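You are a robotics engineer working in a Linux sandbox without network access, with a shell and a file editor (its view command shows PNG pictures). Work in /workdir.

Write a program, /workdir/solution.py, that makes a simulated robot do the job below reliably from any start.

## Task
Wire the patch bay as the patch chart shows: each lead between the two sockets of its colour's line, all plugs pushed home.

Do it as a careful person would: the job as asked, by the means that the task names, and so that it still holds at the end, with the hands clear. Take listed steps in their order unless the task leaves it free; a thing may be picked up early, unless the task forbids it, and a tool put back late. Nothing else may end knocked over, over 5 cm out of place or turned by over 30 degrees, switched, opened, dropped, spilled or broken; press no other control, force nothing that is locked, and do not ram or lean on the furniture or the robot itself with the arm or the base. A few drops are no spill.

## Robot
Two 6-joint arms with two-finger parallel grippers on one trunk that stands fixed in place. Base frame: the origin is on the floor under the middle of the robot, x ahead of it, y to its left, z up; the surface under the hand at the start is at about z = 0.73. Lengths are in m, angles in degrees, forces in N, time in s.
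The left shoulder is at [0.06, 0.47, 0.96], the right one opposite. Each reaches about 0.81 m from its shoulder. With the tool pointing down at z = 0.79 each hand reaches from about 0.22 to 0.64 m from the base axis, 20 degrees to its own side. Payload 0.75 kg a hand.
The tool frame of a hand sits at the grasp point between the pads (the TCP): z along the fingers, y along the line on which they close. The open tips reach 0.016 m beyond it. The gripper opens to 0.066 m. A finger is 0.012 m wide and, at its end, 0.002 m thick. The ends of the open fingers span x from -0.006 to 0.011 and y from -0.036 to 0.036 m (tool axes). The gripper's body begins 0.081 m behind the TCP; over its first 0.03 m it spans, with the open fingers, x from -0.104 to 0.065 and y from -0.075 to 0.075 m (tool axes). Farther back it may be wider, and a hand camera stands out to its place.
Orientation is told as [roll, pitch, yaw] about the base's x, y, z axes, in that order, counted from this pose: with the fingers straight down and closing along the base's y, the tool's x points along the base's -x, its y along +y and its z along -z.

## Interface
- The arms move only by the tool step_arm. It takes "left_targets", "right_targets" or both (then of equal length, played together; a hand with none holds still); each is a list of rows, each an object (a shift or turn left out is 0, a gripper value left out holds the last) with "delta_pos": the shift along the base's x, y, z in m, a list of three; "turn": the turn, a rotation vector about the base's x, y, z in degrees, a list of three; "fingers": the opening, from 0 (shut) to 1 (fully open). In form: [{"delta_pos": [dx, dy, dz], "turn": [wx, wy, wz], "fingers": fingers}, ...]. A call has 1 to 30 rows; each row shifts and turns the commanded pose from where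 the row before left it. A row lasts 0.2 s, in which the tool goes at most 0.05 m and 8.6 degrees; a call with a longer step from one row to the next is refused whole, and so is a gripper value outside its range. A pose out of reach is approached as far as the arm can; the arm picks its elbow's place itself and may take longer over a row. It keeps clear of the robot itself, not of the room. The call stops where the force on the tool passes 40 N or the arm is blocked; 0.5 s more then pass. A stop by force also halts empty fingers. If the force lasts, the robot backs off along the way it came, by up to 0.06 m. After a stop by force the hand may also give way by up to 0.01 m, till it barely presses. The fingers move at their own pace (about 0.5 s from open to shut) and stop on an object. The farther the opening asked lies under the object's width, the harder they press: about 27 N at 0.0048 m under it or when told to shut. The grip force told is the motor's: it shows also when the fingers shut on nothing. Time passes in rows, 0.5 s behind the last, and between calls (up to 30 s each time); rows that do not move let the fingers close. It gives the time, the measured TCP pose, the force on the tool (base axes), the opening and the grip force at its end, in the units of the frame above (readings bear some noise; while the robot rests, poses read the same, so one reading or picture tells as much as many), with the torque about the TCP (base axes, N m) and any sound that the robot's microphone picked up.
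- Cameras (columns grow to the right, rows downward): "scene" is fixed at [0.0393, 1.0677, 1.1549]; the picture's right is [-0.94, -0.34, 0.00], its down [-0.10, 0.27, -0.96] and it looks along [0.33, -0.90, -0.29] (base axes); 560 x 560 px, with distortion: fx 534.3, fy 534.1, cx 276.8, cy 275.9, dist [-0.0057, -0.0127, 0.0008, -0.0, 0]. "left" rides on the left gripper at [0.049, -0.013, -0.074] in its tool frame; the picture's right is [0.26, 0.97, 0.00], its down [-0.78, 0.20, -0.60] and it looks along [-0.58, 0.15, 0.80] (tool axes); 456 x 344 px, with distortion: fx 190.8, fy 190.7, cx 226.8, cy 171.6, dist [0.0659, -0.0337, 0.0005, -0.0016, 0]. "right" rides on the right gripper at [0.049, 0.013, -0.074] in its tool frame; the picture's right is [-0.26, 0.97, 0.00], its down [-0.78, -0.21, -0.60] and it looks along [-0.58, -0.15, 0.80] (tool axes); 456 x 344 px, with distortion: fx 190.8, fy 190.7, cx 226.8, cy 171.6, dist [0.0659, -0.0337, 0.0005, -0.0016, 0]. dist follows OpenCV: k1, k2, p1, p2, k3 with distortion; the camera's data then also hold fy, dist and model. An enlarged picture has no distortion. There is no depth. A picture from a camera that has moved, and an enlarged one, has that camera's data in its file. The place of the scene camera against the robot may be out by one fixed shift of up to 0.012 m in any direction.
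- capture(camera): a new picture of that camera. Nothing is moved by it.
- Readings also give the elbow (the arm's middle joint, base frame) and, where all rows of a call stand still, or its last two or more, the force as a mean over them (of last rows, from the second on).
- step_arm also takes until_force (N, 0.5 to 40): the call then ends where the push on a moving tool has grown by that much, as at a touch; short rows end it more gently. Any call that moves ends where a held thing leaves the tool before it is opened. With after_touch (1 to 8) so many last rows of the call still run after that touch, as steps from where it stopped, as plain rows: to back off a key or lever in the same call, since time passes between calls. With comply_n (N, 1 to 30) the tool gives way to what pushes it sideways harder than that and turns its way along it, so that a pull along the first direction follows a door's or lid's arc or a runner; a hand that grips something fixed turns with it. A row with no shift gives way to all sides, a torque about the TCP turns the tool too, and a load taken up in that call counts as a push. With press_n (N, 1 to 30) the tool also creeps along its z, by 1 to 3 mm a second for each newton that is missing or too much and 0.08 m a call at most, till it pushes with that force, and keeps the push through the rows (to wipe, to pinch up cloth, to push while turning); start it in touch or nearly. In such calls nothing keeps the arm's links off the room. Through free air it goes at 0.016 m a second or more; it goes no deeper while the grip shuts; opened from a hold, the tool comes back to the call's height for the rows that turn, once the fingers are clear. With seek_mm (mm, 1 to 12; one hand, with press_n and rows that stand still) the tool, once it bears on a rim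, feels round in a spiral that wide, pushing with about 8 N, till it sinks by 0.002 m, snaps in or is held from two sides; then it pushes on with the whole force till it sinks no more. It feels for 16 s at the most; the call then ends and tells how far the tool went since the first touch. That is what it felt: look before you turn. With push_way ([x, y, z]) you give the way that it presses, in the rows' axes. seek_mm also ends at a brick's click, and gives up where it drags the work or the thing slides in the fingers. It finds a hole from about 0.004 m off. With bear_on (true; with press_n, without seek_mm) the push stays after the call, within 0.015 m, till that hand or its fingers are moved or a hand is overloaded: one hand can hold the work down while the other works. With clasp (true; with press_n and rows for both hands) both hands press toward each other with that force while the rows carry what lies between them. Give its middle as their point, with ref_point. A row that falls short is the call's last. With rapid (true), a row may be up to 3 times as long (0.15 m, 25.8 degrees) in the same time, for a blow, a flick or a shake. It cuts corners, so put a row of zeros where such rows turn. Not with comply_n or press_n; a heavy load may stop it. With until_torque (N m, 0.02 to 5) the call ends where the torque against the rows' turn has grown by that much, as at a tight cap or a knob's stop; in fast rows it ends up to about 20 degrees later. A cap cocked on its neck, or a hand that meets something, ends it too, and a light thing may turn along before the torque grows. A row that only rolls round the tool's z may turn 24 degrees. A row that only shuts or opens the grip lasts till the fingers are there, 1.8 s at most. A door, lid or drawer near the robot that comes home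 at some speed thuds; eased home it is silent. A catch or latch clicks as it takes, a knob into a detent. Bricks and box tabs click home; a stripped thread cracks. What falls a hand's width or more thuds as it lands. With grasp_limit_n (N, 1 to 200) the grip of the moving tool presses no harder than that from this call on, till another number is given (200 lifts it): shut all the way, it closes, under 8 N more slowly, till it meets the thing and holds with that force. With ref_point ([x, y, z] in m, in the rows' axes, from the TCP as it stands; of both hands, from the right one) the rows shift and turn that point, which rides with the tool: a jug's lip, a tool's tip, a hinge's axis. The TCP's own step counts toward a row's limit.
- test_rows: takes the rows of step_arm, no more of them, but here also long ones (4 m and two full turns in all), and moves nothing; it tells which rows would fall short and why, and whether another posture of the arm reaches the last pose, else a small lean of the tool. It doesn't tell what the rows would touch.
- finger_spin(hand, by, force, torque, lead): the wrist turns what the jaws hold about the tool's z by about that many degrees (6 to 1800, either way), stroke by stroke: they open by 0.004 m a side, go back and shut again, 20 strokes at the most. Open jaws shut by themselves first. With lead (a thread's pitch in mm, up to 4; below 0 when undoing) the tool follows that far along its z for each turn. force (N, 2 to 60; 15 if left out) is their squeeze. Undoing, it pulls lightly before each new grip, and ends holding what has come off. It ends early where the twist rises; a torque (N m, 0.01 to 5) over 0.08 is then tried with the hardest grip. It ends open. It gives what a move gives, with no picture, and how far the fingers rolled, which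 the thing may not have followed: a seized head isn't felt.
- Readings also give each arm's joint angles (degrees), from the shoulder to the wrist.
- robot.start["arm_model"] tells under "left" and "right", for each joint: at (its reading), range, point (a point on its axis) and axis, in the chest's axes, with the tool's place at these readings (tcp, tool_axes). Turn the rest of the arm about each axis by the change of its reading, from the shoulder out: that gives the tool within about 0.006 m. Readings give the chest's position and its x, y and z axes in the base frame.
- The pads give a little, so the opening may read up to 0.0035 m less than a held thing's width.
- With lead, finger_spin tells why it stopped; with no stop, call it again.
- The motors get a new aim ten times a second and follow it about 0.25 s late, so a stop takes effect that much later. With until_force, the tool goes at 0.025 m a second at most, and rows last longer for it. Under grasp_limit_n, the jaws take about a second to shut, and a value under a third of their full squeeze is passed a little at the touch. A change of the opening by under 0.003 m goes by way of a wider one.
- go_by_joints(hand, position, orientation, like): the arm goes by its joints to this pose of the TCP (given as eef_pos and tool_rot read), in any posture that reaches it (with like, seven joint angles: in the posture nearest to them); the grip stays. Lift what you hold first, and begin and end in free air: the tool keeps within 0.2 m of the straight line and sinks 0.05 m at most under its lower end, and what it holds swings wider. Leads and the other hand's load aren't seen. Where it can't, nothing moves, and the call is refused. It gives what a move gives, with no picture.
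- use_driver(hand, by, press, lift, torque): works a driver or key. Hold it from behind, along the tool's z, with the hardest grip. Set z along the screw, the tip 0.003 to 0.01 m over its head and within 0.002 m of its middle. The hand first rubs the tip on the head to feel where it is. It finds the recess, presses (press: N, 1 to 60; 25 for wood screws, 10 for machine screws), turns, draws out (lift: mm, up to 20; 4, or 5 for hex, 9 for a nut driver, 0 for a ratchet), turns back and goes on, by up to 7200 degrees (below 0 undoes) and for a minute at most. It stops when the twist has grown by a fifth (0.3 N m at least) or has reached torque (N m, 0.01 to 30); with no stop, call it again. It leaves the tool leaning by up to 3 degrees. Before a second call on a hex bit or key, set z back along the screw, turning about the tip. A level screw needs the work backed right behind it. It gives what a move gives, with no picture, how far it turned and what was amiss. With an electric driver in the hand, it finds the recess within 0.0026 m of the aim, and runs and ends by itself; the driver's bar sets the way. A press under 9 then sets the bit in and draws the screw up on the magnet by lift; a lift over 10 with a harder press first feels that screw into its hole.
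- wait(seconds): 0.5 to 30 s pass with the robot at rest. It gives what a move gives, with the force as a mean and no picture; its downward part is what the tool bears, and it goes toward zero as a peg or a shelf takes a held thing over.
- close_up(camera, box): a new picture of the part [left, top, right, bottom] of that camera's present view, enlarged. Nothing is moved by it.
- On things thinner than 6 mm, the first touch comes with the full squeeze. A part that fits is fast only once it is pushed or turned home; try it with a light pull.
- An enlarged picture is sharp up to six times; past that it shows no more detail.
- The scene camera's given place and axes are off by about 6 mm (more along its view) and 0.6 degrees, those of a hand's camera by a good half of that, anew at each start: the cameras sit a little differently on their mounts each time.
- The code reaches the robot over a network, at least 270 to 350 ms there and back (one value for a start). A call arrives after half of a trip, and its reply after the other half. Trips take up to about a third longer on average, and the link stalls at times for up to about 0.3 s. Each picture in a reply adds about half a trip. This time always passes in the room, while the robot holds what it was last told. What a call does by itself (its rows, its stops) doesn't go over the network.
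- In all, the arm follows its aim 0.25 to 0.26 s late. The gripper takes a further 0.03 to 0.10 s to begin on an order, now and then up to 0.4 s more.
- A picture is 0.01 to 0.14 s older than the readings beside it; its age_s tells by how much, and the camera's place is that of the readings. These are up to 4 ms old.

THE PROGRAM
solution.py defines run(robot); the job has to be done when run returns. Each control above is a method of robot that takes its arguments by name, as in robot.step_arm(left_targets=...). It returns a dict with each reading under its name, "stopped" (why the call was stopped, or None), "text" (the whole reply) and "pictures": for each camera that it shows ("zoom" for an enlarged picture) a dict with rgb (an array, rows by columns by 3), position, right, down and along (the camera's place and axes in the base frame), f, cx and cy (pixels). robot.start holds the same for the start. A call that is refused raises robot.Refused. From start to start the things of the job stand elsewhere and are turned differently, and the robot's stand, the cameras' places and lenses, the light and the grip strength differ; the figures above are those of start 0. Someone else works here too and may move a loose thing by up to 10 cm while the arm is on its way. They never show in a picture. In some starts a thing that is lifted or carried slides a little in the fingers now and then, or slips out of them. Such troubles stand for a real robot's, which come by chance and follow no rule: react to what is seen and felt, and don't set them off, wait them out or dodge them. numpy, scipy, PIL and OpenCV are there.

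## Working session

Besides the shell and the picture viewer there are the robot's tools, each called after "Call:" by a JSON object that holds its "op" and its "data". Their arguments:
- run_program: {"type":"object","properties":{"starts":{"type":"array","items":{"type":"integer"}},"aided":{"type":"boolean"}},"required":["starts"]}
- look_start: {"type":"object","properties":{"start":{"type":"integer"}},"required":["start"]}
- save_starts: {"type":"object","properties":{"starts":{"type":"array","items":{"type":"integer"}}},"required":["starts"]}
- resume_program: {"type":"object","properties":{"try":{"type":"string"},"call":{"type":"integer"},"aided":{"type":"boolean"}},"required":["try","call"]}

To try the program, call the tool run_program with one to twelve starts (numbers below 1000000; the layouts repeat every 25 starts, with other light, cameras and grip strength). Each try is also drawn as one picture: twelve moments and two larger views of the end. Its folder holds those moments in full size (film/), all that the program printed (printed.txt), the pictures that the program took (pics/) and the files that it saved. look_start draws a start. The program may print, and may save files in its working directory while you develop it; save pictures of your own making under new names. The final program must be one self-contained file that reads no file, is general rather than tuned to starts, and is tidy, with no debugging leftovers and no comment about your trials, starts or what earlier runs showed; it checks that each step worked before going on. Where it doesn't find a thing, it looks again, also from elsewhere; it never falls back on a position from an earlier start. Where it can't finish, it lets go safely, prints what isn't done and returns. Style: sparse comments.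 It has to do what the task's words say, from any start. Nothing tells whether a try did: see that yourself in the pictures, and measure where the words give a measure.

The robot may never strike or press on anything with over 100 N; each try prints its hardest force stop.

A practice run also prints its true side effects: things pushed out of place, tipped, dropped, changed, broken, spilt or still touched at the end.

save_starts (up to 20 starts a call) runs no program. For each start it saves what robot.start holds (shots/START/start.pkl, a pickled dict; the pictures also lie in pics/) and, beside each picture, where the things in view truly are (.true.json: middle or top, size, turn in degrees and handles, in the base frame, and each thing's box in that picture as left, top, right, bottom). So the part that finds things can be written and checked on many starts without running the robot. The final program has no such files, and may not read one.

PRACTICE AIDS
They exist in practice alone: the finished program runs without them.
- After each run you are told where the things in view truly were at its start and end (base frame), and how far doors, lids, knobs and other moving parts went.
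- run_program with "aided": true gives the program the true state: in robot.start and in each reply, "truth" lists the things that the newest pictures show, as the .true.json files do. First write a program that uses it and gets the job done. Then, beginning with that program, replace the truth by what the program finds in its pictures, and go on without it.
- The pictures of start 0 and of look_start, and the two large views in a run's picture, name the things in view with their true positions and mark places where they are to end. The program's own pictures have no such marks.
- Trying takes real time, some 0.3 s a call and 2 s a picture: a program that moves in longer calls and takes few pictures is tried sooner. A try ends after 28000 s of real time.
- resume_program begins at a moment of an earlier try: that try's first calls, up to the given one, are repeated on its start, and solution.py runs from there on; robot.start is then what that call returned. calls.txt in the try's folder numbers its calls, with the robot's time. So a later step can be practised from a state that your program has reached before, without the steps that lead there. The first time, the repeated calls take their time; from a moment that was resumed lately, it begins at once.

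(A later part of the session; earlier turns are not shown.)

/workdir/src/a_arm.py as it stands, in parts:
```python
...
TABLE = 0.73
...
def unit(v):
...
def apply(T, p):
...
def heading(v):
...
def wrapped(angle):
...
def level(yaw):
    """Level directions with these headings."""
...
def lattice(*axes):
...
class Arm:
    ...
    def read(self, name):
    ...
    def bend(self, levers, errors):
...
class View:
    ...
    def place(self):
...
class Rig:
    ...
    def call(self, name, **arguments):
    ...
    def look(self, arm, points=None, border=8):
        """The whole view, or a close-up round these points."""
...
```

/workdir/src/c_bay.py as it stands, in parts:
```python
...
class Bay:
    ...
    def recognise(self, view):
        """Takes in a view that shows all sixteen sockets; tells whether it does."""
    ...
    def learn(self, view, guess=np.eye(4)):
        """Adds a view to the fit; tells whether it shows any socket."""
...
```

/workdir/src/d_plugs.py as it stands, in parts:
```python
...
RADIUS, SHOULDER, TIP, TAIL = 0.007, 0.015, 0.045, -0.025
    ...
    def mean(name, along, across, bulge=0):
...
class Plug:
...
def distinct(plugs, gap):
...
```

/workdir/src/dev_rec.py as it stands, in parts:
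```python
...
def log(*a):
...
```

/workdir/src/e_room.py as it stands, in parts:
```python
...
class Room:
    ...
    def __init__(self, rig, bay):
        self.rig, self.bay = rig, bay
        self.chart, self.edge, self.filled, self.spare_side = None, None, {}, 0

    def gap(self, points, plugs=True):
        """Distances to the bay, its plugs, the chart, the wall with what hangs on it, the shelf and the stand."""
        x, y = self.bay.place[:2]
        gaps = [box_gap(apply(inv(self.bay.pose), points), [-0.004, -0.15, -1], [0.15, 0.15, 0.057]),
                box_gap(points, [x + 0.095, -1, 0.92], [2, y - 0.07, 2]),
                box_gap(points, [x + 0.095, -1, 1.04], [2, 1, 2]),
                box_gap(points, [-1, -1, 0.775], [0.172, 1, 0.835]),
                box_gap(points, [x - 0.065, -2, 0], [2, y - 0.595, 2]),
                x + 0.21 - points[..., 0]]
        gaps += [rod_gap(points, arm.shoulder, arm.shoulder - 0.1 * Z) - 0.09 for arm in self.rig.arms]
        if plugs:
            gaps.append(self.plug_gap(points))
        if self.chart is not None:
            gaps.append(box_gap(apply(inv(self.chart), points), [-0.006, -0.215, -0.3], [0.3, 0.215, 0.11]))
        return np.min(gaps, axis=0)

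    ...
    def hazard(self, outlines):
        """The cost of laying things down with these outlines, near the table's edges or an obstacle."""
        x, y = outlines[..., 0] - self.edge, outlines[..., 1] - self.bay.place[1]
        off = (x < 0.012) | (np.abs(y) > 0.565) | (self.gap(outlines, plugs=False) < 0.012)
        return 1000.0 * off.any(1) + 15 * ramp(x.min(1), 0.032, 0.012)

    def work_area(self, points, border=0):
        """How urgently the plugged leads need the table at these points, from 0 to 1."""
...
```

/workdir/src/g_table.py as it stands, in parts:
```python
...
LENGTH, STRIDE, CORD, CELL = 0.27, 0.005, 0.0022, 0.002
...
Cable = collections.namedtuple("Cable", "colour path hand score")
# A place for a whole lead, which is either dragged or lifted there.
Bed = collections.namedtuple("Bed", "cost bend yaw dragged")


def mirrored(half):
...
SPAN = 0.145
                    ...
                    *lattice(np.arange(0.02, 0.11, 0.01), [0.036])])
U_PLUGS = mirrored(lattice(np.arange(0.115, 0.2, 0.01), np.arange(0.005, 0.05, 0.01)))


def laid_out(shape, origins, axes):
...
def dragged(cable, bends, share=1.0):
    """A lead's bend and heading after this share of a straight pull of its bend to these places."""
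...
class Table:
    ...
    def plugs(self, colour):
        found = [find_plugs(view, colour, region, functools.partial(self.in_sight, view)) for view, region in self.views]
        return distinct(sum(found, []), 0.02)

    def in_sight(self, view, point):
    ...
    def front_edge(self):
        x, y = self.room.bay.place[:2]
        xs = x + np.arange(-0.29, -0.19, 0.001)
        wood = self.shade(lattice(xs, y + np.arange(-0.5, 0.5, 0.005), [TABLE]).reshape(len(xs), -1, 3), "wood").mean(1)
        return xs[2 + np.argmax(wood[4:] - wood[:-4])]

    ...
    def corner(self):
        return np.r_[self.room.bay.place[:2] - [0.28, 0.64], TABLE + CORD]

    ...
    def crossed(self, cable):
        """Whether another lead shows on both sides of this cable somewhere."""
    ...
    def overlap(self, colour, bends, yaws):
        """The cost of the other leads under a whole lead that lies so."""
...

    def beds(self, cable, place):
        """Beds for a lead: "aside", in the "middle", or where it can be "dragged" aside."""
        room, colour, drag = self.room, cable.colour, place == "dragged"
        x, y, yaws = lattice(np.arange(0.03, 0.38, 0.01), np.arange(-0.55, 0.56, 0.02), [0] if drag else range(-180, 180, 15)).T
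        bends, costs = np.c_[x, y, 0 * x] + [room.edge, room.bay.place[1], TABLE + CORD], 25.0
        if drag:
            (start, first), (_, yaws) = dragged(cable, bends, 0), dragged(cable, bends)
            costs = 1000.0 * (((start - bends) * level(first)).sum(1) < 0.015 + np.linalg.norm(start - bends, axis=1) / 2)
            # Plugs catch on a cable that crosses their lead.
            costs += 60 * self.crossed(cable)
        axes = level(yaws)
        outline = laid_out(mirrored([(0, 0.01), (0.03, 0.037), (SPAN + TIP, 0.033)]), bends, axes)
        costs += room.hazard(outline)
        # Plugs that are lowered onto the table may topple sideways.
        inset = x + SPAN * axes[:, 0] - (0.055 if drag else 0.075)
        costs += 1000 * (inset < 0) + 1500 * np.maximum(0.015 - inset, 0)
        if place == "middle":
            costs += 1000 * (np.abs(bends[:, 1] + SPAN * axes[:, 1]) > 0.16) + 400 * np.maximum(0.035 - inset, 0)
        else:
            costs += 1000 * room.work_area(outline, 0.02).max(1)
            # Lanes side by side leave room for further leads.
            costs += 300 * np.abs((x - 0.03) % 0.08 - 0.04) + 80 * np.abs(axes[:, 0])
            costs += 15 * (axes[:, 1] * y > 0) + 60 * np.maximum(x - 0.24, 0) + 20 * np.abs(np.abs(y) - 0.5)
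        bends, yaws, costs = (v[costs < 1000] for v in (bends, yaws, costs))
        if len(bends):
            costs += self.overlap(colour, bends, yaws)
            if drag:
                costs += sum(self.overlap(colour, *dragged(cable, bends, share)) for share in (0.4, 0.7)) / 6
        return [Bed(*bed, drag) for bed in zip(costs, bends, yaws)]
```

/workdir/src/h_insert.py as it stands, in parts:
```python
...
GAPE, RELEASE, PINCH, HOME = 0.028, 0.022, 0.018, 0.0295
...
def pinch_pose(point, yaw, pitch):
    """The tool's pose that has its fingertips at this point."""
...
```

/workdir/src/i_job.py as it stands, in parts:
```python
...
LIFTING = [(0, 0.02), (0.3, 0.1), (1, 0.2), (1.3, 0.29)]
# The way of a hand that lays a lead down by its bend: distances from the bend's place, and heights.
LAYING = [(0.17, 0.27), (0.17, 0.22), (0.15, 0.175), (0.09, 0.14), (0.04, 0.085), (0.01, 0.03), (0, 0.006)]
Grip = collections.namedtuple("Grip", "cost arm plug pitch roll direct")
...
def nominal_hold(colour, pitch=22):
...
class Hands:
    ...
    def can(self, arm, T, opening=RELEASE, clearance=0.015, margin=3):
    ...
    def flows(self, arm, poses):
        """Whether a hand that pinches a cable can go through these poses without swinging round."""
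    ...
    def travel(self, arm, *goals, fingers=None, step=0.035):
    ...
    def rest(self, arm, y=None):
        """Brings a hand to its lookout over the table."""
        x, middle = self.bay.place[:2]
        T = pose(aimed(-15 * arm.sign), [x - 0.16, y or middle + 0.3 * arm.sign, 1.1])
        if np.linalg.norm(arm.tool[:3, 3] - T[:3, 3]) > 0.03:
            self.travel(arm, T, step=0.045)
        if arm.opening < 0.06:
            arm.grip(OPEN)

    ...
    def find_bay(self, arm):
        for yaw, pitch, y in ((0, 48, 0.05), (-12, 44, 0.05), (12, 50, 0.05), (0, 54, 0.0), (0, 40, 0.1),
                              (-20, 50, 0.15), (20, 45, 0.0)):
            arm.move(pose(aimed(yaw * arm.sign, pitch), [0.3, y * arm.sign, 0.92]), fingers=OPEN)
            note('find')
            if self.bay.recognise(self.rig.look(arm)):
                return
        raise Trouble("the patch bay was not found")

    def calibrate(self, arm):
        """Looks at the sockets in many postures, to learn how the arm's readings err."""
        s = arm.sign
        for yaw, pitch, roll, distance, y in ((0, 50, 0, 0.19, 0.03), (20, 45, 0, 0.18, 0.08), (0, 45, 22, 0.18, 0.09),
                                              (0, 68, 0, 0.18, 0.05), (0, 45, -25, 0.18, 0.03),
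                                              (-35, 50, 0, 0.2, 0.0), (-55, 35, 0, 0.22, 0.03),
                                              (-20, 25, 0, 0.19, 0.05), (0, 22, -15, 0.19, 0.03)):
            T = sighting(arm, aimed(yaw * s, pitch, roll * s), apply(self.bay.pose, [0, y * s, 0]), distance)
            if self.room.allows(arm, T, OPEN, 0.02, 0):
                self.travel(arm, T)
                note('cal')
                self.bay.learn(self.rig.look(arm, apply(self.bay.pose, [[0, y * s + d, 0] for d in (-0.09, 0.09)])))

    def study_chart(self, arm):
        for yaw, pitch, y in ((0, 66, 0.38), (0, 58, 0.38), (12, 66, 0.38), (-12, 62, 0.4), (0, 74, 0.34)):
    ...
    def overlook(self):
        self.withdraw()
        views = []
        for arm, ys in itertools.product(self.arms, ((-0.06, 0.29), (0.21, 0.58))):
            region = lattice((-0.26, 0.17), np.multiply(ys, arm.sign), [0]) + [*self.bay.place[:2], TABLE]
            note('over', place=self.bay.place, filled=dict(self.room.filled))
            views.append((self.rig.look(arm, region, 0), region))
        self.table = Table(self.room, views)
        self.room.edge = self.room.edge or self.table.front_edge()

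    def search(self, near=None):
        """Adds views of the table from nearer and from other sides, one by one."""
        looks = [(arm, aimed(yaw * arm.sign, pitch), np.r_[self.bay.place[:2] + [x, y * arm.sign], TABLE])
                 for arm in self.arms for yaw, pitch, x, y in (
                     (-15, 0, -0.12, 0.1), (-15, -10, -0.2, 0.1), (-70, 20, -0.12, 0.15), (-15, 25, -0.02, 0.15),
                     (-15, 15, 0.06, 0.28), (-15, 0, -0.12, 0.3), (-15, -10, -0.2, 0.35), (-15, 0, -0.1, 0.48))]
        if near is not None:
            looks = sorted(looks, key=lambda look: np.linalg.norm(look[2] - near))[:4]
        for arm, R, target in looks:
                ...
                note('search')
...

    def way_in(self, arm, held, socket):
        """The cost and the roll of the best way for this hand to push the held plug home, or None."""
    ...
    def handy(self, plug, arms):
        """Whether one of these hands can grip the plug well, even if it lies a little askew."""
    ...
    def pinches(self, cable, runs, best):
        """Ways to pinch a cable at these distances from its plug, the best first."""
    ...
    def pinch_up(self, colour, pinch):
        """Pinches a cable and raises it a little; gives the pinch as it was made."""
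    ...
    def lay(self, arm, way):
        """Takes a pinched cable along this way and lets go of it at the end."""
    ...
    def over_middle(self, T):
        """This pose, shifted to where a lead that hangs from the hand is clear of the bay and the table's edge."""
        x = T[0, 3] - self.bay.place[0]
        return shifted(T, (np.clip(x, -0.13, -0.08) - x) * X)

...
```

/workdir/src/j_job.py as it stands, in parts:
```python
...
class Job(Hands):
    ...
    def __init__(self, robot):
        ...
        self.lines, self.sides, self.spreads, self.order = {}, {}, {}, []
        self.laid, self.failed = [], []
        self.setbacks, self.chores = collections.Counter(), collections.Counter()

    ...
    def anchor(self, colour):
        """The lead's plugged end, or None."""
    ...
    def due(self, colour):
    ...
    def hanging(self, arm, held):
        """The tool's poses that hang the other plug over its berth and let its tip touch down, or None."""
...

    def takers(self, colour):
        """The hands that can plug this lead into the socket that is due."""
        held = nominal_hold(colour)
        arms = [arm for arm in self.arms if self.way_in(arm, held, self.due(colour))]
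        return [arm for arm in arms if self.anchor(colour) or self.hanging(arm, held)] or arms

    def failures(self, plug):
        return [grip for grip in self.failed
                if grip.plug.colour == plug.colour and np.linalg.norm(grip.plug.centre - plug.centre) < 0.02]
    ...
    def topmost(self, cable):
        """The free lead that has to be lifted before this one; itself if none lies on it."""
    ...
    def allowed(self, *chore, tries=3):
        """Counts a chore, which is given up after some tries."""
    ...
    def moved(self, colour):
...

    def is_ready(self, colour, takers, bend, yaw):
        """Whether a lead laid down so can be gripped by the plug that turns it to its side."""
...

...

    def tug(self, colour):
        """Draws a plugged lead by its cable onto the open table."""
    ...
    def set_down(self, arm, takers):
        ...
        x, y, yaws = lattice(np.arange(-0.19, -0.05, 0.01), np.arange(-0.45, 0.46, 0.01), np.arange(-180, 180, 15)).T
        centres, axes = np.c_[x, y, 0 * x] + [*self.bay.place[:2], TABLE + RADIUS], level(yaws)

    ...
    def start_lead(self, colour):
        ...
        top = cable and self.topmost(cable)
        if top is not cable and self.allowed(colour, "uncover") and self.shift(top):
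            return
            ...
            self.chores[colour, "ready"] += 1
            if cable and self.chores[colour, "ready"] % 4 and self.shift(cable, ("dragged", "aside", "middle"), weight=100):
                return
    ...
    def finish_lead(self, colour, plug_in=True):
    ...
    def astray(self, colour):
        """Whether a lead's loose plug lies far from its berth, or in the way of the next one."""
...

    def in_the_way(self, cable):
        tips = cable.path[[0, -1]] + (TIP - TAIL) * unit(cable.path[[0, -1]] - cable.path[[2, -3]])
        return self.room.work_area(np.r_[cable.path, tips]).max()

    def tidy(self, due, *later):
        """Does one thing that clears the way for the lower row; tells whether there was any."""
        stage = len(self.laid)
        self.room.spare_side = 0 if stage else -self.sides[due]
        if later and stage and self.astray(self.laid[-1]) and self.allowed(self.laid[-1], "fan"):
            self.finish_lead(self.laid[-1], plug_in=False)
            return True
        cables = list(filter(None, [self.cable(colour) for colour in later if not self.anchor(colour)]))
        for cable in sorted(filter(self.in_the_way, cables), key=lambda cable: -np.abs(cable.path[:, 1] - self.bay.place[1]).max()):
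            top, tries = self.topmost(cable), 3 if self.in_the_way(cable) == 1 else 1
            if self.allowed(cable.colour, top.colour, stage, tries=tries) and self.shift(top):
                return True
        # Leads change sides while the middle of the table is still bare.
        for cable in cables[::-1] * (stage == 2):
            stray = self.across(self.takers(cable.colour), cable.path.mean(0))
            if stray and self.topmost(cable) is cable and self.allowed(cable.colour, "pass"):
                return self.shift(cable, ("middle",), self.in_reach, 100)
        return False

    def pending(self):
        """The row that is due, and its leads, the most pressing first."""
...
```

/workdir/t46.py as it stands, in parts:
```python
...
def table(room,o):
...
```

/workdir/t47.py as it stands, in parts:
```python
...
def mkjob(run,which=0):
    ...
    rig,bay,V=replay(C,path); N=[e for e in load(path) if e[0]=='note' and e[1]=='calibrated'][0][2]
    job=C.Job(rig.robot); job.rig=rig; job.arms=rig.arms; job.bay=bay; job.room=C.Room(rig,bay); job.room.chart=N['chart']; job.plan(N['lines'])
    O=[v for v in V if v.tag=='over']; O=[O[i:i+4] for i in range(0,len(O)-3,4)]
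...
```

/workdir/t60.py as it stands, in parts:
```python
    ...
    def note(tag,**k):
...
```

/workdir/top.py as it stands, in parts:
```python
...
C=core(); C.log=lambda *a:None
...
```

View /workdir/v/a.png

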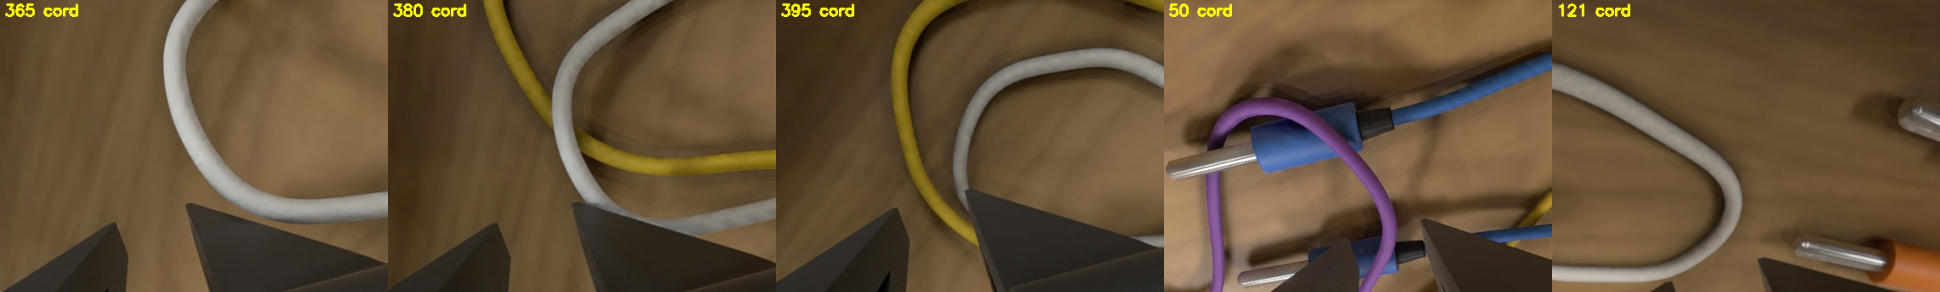

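```bash
cd /workdir; python3 - <<'EOF'
p='src/g_table.py'; s=open(p).read()
s=s.replace('''# A place for a whole lead, which is either dragged or lifted there.
Bed = collections.namedtuple("Bed", "cost bend yaw dragged")
''','''# A place for a whole lead, and the move that brings it there: "drag", "lift", or a lift with a "trail" at its end.
Bed = collections.namedtuple("Bed", "cost bend yaw move")
TRAIL = 0.11
# Waiting leads lie in lanes at these distances from the table's edge; the outer lanes are filled first.
LANES, LANE_COSTS = np.array([0.065, 0.15, 0.235, 0.32]), np.array([0, 20, 20, 0])
''')
old=s[s.index("    def beds(self, cable, place):"):]
new='''    def beds(self, cable, move, aside):
        """Beds for a lead, either aside or in the middle."""
        room, colour = self.room, cable.colour
        x, y, yaws = lattice(np.arange(0.03, 0.38, 0.005), np.arange(-0.55, 0.56, 0.02),
                             [0] if move == "drag" else range(-180, 180, 15)).T
        bends, costs = np.c_[x, y, 0 * x] + [room.edge, room.middle[1], TABLE + CORD], 25.0 + 10 * (move == "lift")
        if move == "drag":
            (start, first), (_, yaws) = dragged(cable, bends, 0), dragged(cable, bends)
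            # Plugs catch on a cable that crosses their lead.
            costs = 60 * self.crossed(cable) + 1000.0 * (((start - bends) * level(first)).sum(1) < 0.015)
        axes = level(yaws)
        inset = x + SPAN * axes[:, 0]
        if move != "drag":
            # Plugs that are lowered onto the table may topple sideways.
            costs += 1000 * (inset < 0.1) + 1000 * np.maximum(0.125 - inset, 0)
        if aside:
            costs += np.min(500 * (np.abs(x[:, None] - LANES) + np.abs(inset[:, None] - LANES)) + LANE_COSTS, 1)
            costs += 15 * (axes[:, 1] * y > 0) + 20 * np.abs(np.abs(y) - 0.5) + 1000 * (np.abs(y) < 0.25)
        else:
            costs += 1000 * (np.abs(bends[:, 1] + SPAN * axes[:, 1]) > 0.16) + 1000 * (x.round(3) * 1000 % 10 > 1)
        bends, yaws, axes, costs = (v[costs < 200] for v in (bends, yaws, axes, costs))
        outline = laid_out(U_OUTLINE, bends, axes)
        costs += room.hazard(outline) + 1000 * aside * room.work_area(outline, 0.02).max(1)
        if move == "trail":
            costs += room.hazard(outline + TRAIL * axes[:, None])
        bends, yaws, axes, costs = (v[costs < 200] for v in (bends, yaws, axes, costs))
        if len(bends):
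            costs += self.overlap(colour, bends, yaws)
            if move == "drag":
                costs += sum(self.overlap(colour, *dragged(cable, bends, share)) for share in (0.4, 0.7)) / 6
            if move == "trail":
                costs += self.overlap(colour, bends + TRAIL * axes, yaws) / 3
        return [Bed(*bed, move) for bed in zip(costs, bends, yaws)]
'''
s=s.replace(old,new)
s=s.replace('''U_PLUGS = mirrored(lattice(np.arange(0.115, 0.2, 0.01), np.arange(0.005, 0.05, 0.01)))
''','''U_PLUGS = mirrored(lattice(np.arange(0.115, 0.2, 0.01), np.arange(0.008, 0.04, 0.01)))
U_OUTLINE = mirrored([(0, 0.01), (0.03, 0.037), (SPAN + TIP, 0.033)])
''')
s=s.replace("return np.r_[self.room.bay.place[:2] - [0.28, 0.64], TABLE + CORD]","return self.room.middle - [0.28, 0.64, -CORD]")
s=s.replace("x, y = self.room.bay.place[:2]\n        xs","x, y, _ = self.room.middle\n        xs")
s=s.replace('''        return distinct(sum(found, []), 0.02)
''','''        return distinct([plug for plug in sum(found, []) if plug.centre[0] > self.room.edge - 0.01], 0.02)
''')
open(p,'w').write(s)

p='src/e_room.py'; s=open(p).read()
s=s.replace('''        self.chart, self.edge, self.filled, self.spare_side = None, None, {}, 0
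''','''        self.chart, self.edge, self.filled, self.spare_side = None, 0, {}, 0
        # The point of the table where the panel stood at first; the bay may slide, the room does not.
        self.middle = None
''')
s=s.replace('''        x, y = self.bay.place[:2]
        gaps = [box''','''        x, y, _ = self.middle
        gaps = [box''')
s=s.replace("outlines[..., 1] - self.bay.place[1]","outlines[..., 1] - self.middle[1]")
open(p,'w').write(s)

p='src/i_job.py'; s=open(p).read()
s=s.replace('''            if self.bay.recognise(self.rig.look(arm)):
                return
''','''            if self.bay.recognise(self.rig.look(arm)):
                self.room.middle = np.r_[self.bay.place[:2], TABLE]
                return
''')
s=s.replace('''                self.bay.learn(self.rig.look(arm, apply(self.bay.pose, [[0, y * s + d, 0] for d in (-0.09, 0.09)])))
''','''                self.bay.learn(self.rig.look(arm, apply(self.bay.pose, [[0, y * s + d, 0] for d in (-0.09, 0.09)])))
                self.room.middle[:2] = self.bay.place[:2]
''')
s=s.replace("x, middle = self.bay.place[:2]","x, middle, _ = self.room.middle")
s=s.replace("np.multiply(ys, arm.sign), [0]) + [*self.bay.place[:2], TABLE]","np.multiply(ys, arm.sign), [0]) + self.room.middle")
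s=s.replace("np.r_[self.bay.place[:2] + [x, y * arm.sign], TABLE])","self.room.middle + [x, y * arm.sign, 0])")
s=s.replace('''        x = T[0, 3] - self.bay.place[0]
''','''        x = T[0, 3] - self.room.middle[0]
''')
open(p,'w').write(s)

p='src/j_job.py'; s=open(p).read()
old=s[s.index("    def is_ready(self"):s.index("    def tug(self")]
new='''    def is_ready(self, colour, bend, yaw):
        """Whether a lead laid down so can be gripped by the plug that turns it to its side."""
        centre = bend + SPAN * level(yaw) - 0.022 * self.sides[colour] * level(yaw + 90) + (RADIUS - CORD) * Z
        return self.handy(Plug(colour, centre, level(yaw), 1), self.takers(colour))

    def in_reach(self, arm, bend, yaw):
        return any(self.can(arm, pinch_pose(bend, yaw + turn, pitch), PINCH, 0.015, 8)
                   for turn in (90, -90) for pitch in (0, 15))

    def bend_pinches(self, cable):
        return self.pinches(cable, LENGTH / 2 + np.arange(-0.07, 0.071, 0.01), LENGTH / 2)

    def lifting(self, pinch, cable):
        """The poses that lift a pinched lead till it hangs free, or None."""
        slack = cable.path[[0, -1]].mean(0) - pinch.point
        way = [pinch_pose(pinch.point + share * slack + z * Z, pinch.yaw, pinch.pitch) for share, z in LIFTING]
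        way = [T for T in way[:-1] if self.can(pinch.arm, T, PINCH, 0.008)] + [self.over_middle(way[-1])]
        return way if abs(pinch.run - LENGTH / 2) < 0.035 and self.flows(pinch.arm, way) else None

    def laying(self, pinch, cable, bed):
        """The poses that bring a pinched lead to a bed, or None."""
        turn = wrapped(pinch.yaw - heading(cable.path[[0, -1]].mean(0) - cable.path[len(cable.path) // 2]))
        turn = np.sign(turn) * np.clip(abs(turn), 50, 130)
        if bed.move == "drag":
            stages = [(pinch.point, pinch.yaw - turn, 0.018)]
            stages += [(*dragged(cable, bed.bend, share), 0.018) for share in (0.25, 0.5, 0.75, 0.95)]
        else:
            trail = TRAIL * (bed.move == "trail")
            stages = [(bed.bend + (trail + distance) * level(bed.yaw), bed.yaw, z) for distance, z in LAYING]
            stages += [(bed.bend + 0.01 * level(bed.yaw), bed.yaw, 0.018)] * bool(trail)
        way = [pinch_pose(point + z * Z, yaw + turn, pinch.pitch) for point, yaw, z in stages + [(bed.bend, bed.yaw, 0.006)]]
        if bed.move != "drag":
            way.insert(0, self.over_middle(way[0]))
        return way if self.flows(pinch.arm, way[::-1]) else None

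    def shift(self, cable, beds, penalty, least=400):
        """Moves a free lead by its bend to the best of these beds; tells whether there is a way."""
        beds, best, tried = sorted(beds, key=lambda bed: bed.cost), None, set()
        extra = functools.cache(lambda k: penalty(beds[k].bend, beds[k].yaw))
        for pinch in self.bend_pinches(cable):
            kind = pinch.arm, pinch.flip, pinch.pitch
            if kind in tried:
                continue
            tried.add(kind)
            up = self.lifting(pinch, cable)
            for k, bed in enumerate(beds):
                cost = pinch.cost + bed.cost
                if cost >= least:
                    break
                if (up or bed.move == "drag") and pinch.arm.sign * bed.bend[1] > -0.12 and cost + extra(k) < least:
                    down = self.laying(pinch, cable, bed)
                    if down:
                        least, best = cost + extra(k), (pinch, bed, up, down)
        if best is None:
            log('TROUBLE', cable.colour, 'cannot be moved')
            return False
        pinch, bed, up, down = best
        log('=====', cable.colour, bed.move, 'to', pinch.arm.side, round(pinch.cost), pinch.flip, pinch.pitch, round(bed.cost), round(least - bed.cost - pinch.cost), np.array([bed.bend[0] - self.room.edge, bed.bend[1] - self.room.middle[1]]), round(bed.yaw))
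        note('shift', colour=cable.colour, path=cable.path, bend=bed.bend, yaw=bed.yaw, move=bed.move)
        down = self.laying(self.pinch_up(cable.colour, pinch), cable, bed) or down
        if bed.move != "drag":
            self.travel(pinch.arm, *up[1:], *down[:2], step=0.025)
            self.rig.call("wait", seconds=1.5)
        self.lay(pinch.arm, down[1 if bed.move == "drag" else 2:])
        self.moved(cable.colour)
        return True

    def beds_aside(self, cable):
        return sum((self.table.beds(cable, move, True) for move in ("drag", "trail", "lift")), [])

    def store(self, cable, least=400):
        """Moves a lead to a lane. One that is due late has to wait on its own side, and is passed over if need be."""
        colour, side = cable.colour, self.sides[cable.colour]
        late, keeper = self.order.index(colour) > 2, self.arms[side < 0]
        near = [pinch for pinch in self.bend_pinches(cable) if pinch.arm is keeper and pinch.cost < 25]
        if late and len(self.laid) < 2 and not near and side * cable.path[:, 1].mean() < 0.05 and self.allowed(colour, "pass"):
            if self.shift(cable, self.table.beds(cable, "lift", False), lambda *bed: 1000 * (not self.in_reach(keeper, *bed))):
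                return True

        def penalty(bend, yaw):
            if late and side * (bend[1] - self.room.middle[1]) < 0:
                return 80
            return 15 * (late and not self.is_ready(colour, bend, yaw))

        return self.shift(cable, self.beds_aside(cable), penalty, least)

    def lay_ready(self, cable):
        beds = self.beds_aside(cable) + self.table.beds(cable, "lift", False)
        return self.shift(cable, beds, lambda bend, yaw: 150 * (not self.is_ready(cable.colour, bend, yaw)))

'''
s=s.replace(old,new)
s=s.replace('''self.allowed(colour, "uncover") and self.shift(top):''','''self.allowed(colour, top.colour, "uncover", tries=1) and self.store(top, 120):''')
s=s.replace('''self.shift(cable, ("dragged", "aside", "middle"), weight=100)''','''self.lay_ready(cable)''')
old=s[s.index("    def in_the_way(self"):s.index("    def pending(self")]
new='''    def in_the_way(self, cable):
        """How urgently a lead has to be moved: out of the work area, or where it lies across the lanes."""
        tips = cable.path[[0, -1]] + (TIP - TAIL) * unit(cable.path[[0, -1]] - cable.path[[2, -3]])
        x, y, _ = (cable.path - [self.room.edge, self.room.middle[1], 0]).T
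        askew = not self.laid and ((x < LANES[2]) & (np.abs(y) > 0.33)).any() and np.abs(x[:, None] - LANES).max(0).min() > 0.055
        return max(self.room.work_area(np.r_[cable.path, tips]).max(), 0.04 * askew)

    def tidy(self, due, *later):
        """Does one thing that clears the way for the lower row; tells whether there was any."""
        stage = len(self.laid)
        self.room.spare_side = 0 if stage else -self.sides[due]
        if later and stage and self.astray(self.laid[-1]) and self.allowed(self.laid[-1], "fan"):
            self.finish_lead(self.laid[-1], plug_in=False)
            return True
        cables = filter(None, [self.cable(colour) for colour in later if not self.anchor(colour)])
        for cable in sorted(filter(self.in_the_way, cables), key=lambda cable: -np.abs(cable.path[:, 1] - self.room.middle[1]).max()):
            top, tries = self.topmost(cable), 4 if self.in_the_way(cable) == 1 else 1
            if self.allowed(cable.colour, top.colour, stage, tries=tries) and self.store(top):
                return True
        return False

'''
s=s.replace(old,new)
s=s.replace('''    def takers(self, colour):
        """The hands that can plug this lead into the socket that is due."""
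        held = nominal_hold(colour)
        arms = [arm for arm in self.arms if self.way_in(arm, held, self.due(colour))]
        return [arm for arm in arms if self.anchor(colour) or self.hanging(arm, held)] or arms
''','''    def takers(self, colour):
        """The hands that can plug this lead into the socket that is due."""
        held, socket = nominal_hold(colour), self.due(colour)
        if socket not in self.hands_for:
            arms = [arm for arm in self.arms if self.way_in(arm, held, socket)]
            self.hands_for[socket] = [arm for arm in arms if self.anchor(colour) or self.hanging(arm, held)] or arms
        return self.hands_for[socket]
''')
s=s.replace("self.laid, self.failed = [], []","self.laid, self.failed, self.hands_for = [], [], {}")
s=s.replace("np.c_[x, y, 0 * x] + [*self.bay.place[:2], TABLE + RADIUS]","np.c_[x, y, 0 * x] + self.room.middle + RADIUS * Z")
open(p,'w').write(s)
p='src/i_job.py'; s=open(p).read()
s=s.replace("(0.01, 0.03), (0, 0.006)]","(0.01, 0.03)]")
open(p,'w').write(s)
p='t47.py'; s=open(p).read()
s=s.replace("job.room.chart=N['chart'];","job.room.chart=N['chart']; job.room.middle=np.r_[N['place'][:2],C.TABLE];")
open(p,'w').write(s)
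EOF
./mk.sh x_full; cat lib.py; ls runs | awk -F_start '{a[$2%25]=$0} END{for(k in a) printf "%s ",a[k]}'; ls shots
```

```text
built
import pickle,cv2,numpy as np,glob,sys
np.set_printoptions(precision=4,suppress=True,linewidth=170)
def load(path):
    out=[]
    with open(path,'rb') as f:
        while True:
            try: e=pickle.load(f)
            except Exception: break
            if e[0]!='note':
                for p in e[2].get('pictures',{}).values(): p['rgb']=cv2.imdecode(np.frombuffer(p.pop('png'),'u1'),1)
            out.append(e)
    return out
def core():
    import types
    m=types.ModuleType('core'); sys.modules['core']=m
    for f in sorted(glob.glob('/workdir/src/[a-w]_*.py')): exec(compile(open(f).read(),f,'exec'),m.__dict__)
    m.log=lambda *a: print('   ',*a); m.note=lambda *a,**k: None
    return m
class Fake:
    def __init__(s,start): s.start=start
def views(C,path):
    """all hand views of a record, with the latest note"""
    log=load(path); rig=C.Rig(Fake(log[0][2])); out=[]; tag=None;n=0;kw={}
    for name,args,r in log[1:]:
        if name=='note': tag=args;kw=r; continue
        n+=1
        if 'left_eef_pos' in r:
            rig.state.update(r)
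            for a in rig.arms: a.update()
        if name in('capture','close_up') and args['camera']!='scene':
            a=rig.arms[args['camera']=='right']; v=C.View(a,list(r['pictures'].values())[0]); v.tag=tag; v.n=n; v.kw=kw; out.append(v)
    return rig,out
def draw(C,im,v,p,col=(255,0,255),txt=None,k=1):
    px=v.project(p.at(np.array([-0.015,0.015,0.045])))*k
    a,b,c=[tuple(np.clip(q,-9999,9999).round().astype(int).tolist()) for q in px]
    cv2.line(im,a,c,col,1,cv2.LINE_AA); cv2.circle(im,c,2,col,-1); cv2.circle(im,a,1,(0,255,255),-1); cv2.circle(im,b,1,(0,255,255),-1)
    cv2.putText(im,txt or f'{p.colour[0]}{p.score*100:.0f}',(a[0]+3,a[1]+14),0,0.4,(255,255,255),1,cv2.LINE_AA)
def replay(C,path):
    """views placed with the calibration noted in the run"""
    rig,V=views(C,path); bay=C.Bay(rig)
    for e in load(path):
        if e[0]=='note' and e[1]=='calibrated':
            for a,er,w in zip(rig.arms,e[2]['errors'],e[2]['white']): a.errors=er; a.white=w
            bay.place=e[2]['place']; break
    for v in V: v.place()
    return rig,bay,V
def bright(v,g=0.75): return (255*(v.rgb[:,:,::-1]/255.)**g).astype('u1').copy()
def scenes(path):
    out=[];tag=None
    for name,args,r in load(path)[1:]:
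        if name=='note': tag=r.get('what',args)
        elif args.get('camera')=='scene':
            im=(255*(list(r['pictures'].values())[0]['rgb'][:,:,::-1]/255.)**0.7).astype('u1').copy(); cv2.putText(im,str(tag),(5,25),0,0.9,(0,255,255),2); out.append(im)
    return out
016_start25 015_start1 014_start2 007_start3 014_start4 007_start5 014_start6 007_start7 016_start33 016_start34 016_start35 007_start11 007_start12 015_start13 014_start14 007_start15 016_start41 016_start42 007_start18 016_start44 014_start20 016_start46 016_start47 007_start23 016_start49 0
1
10
11
12
13
14
15
16
17
18
19
2
20
21
22
23
24
3
4
5
6
7
8
9
```

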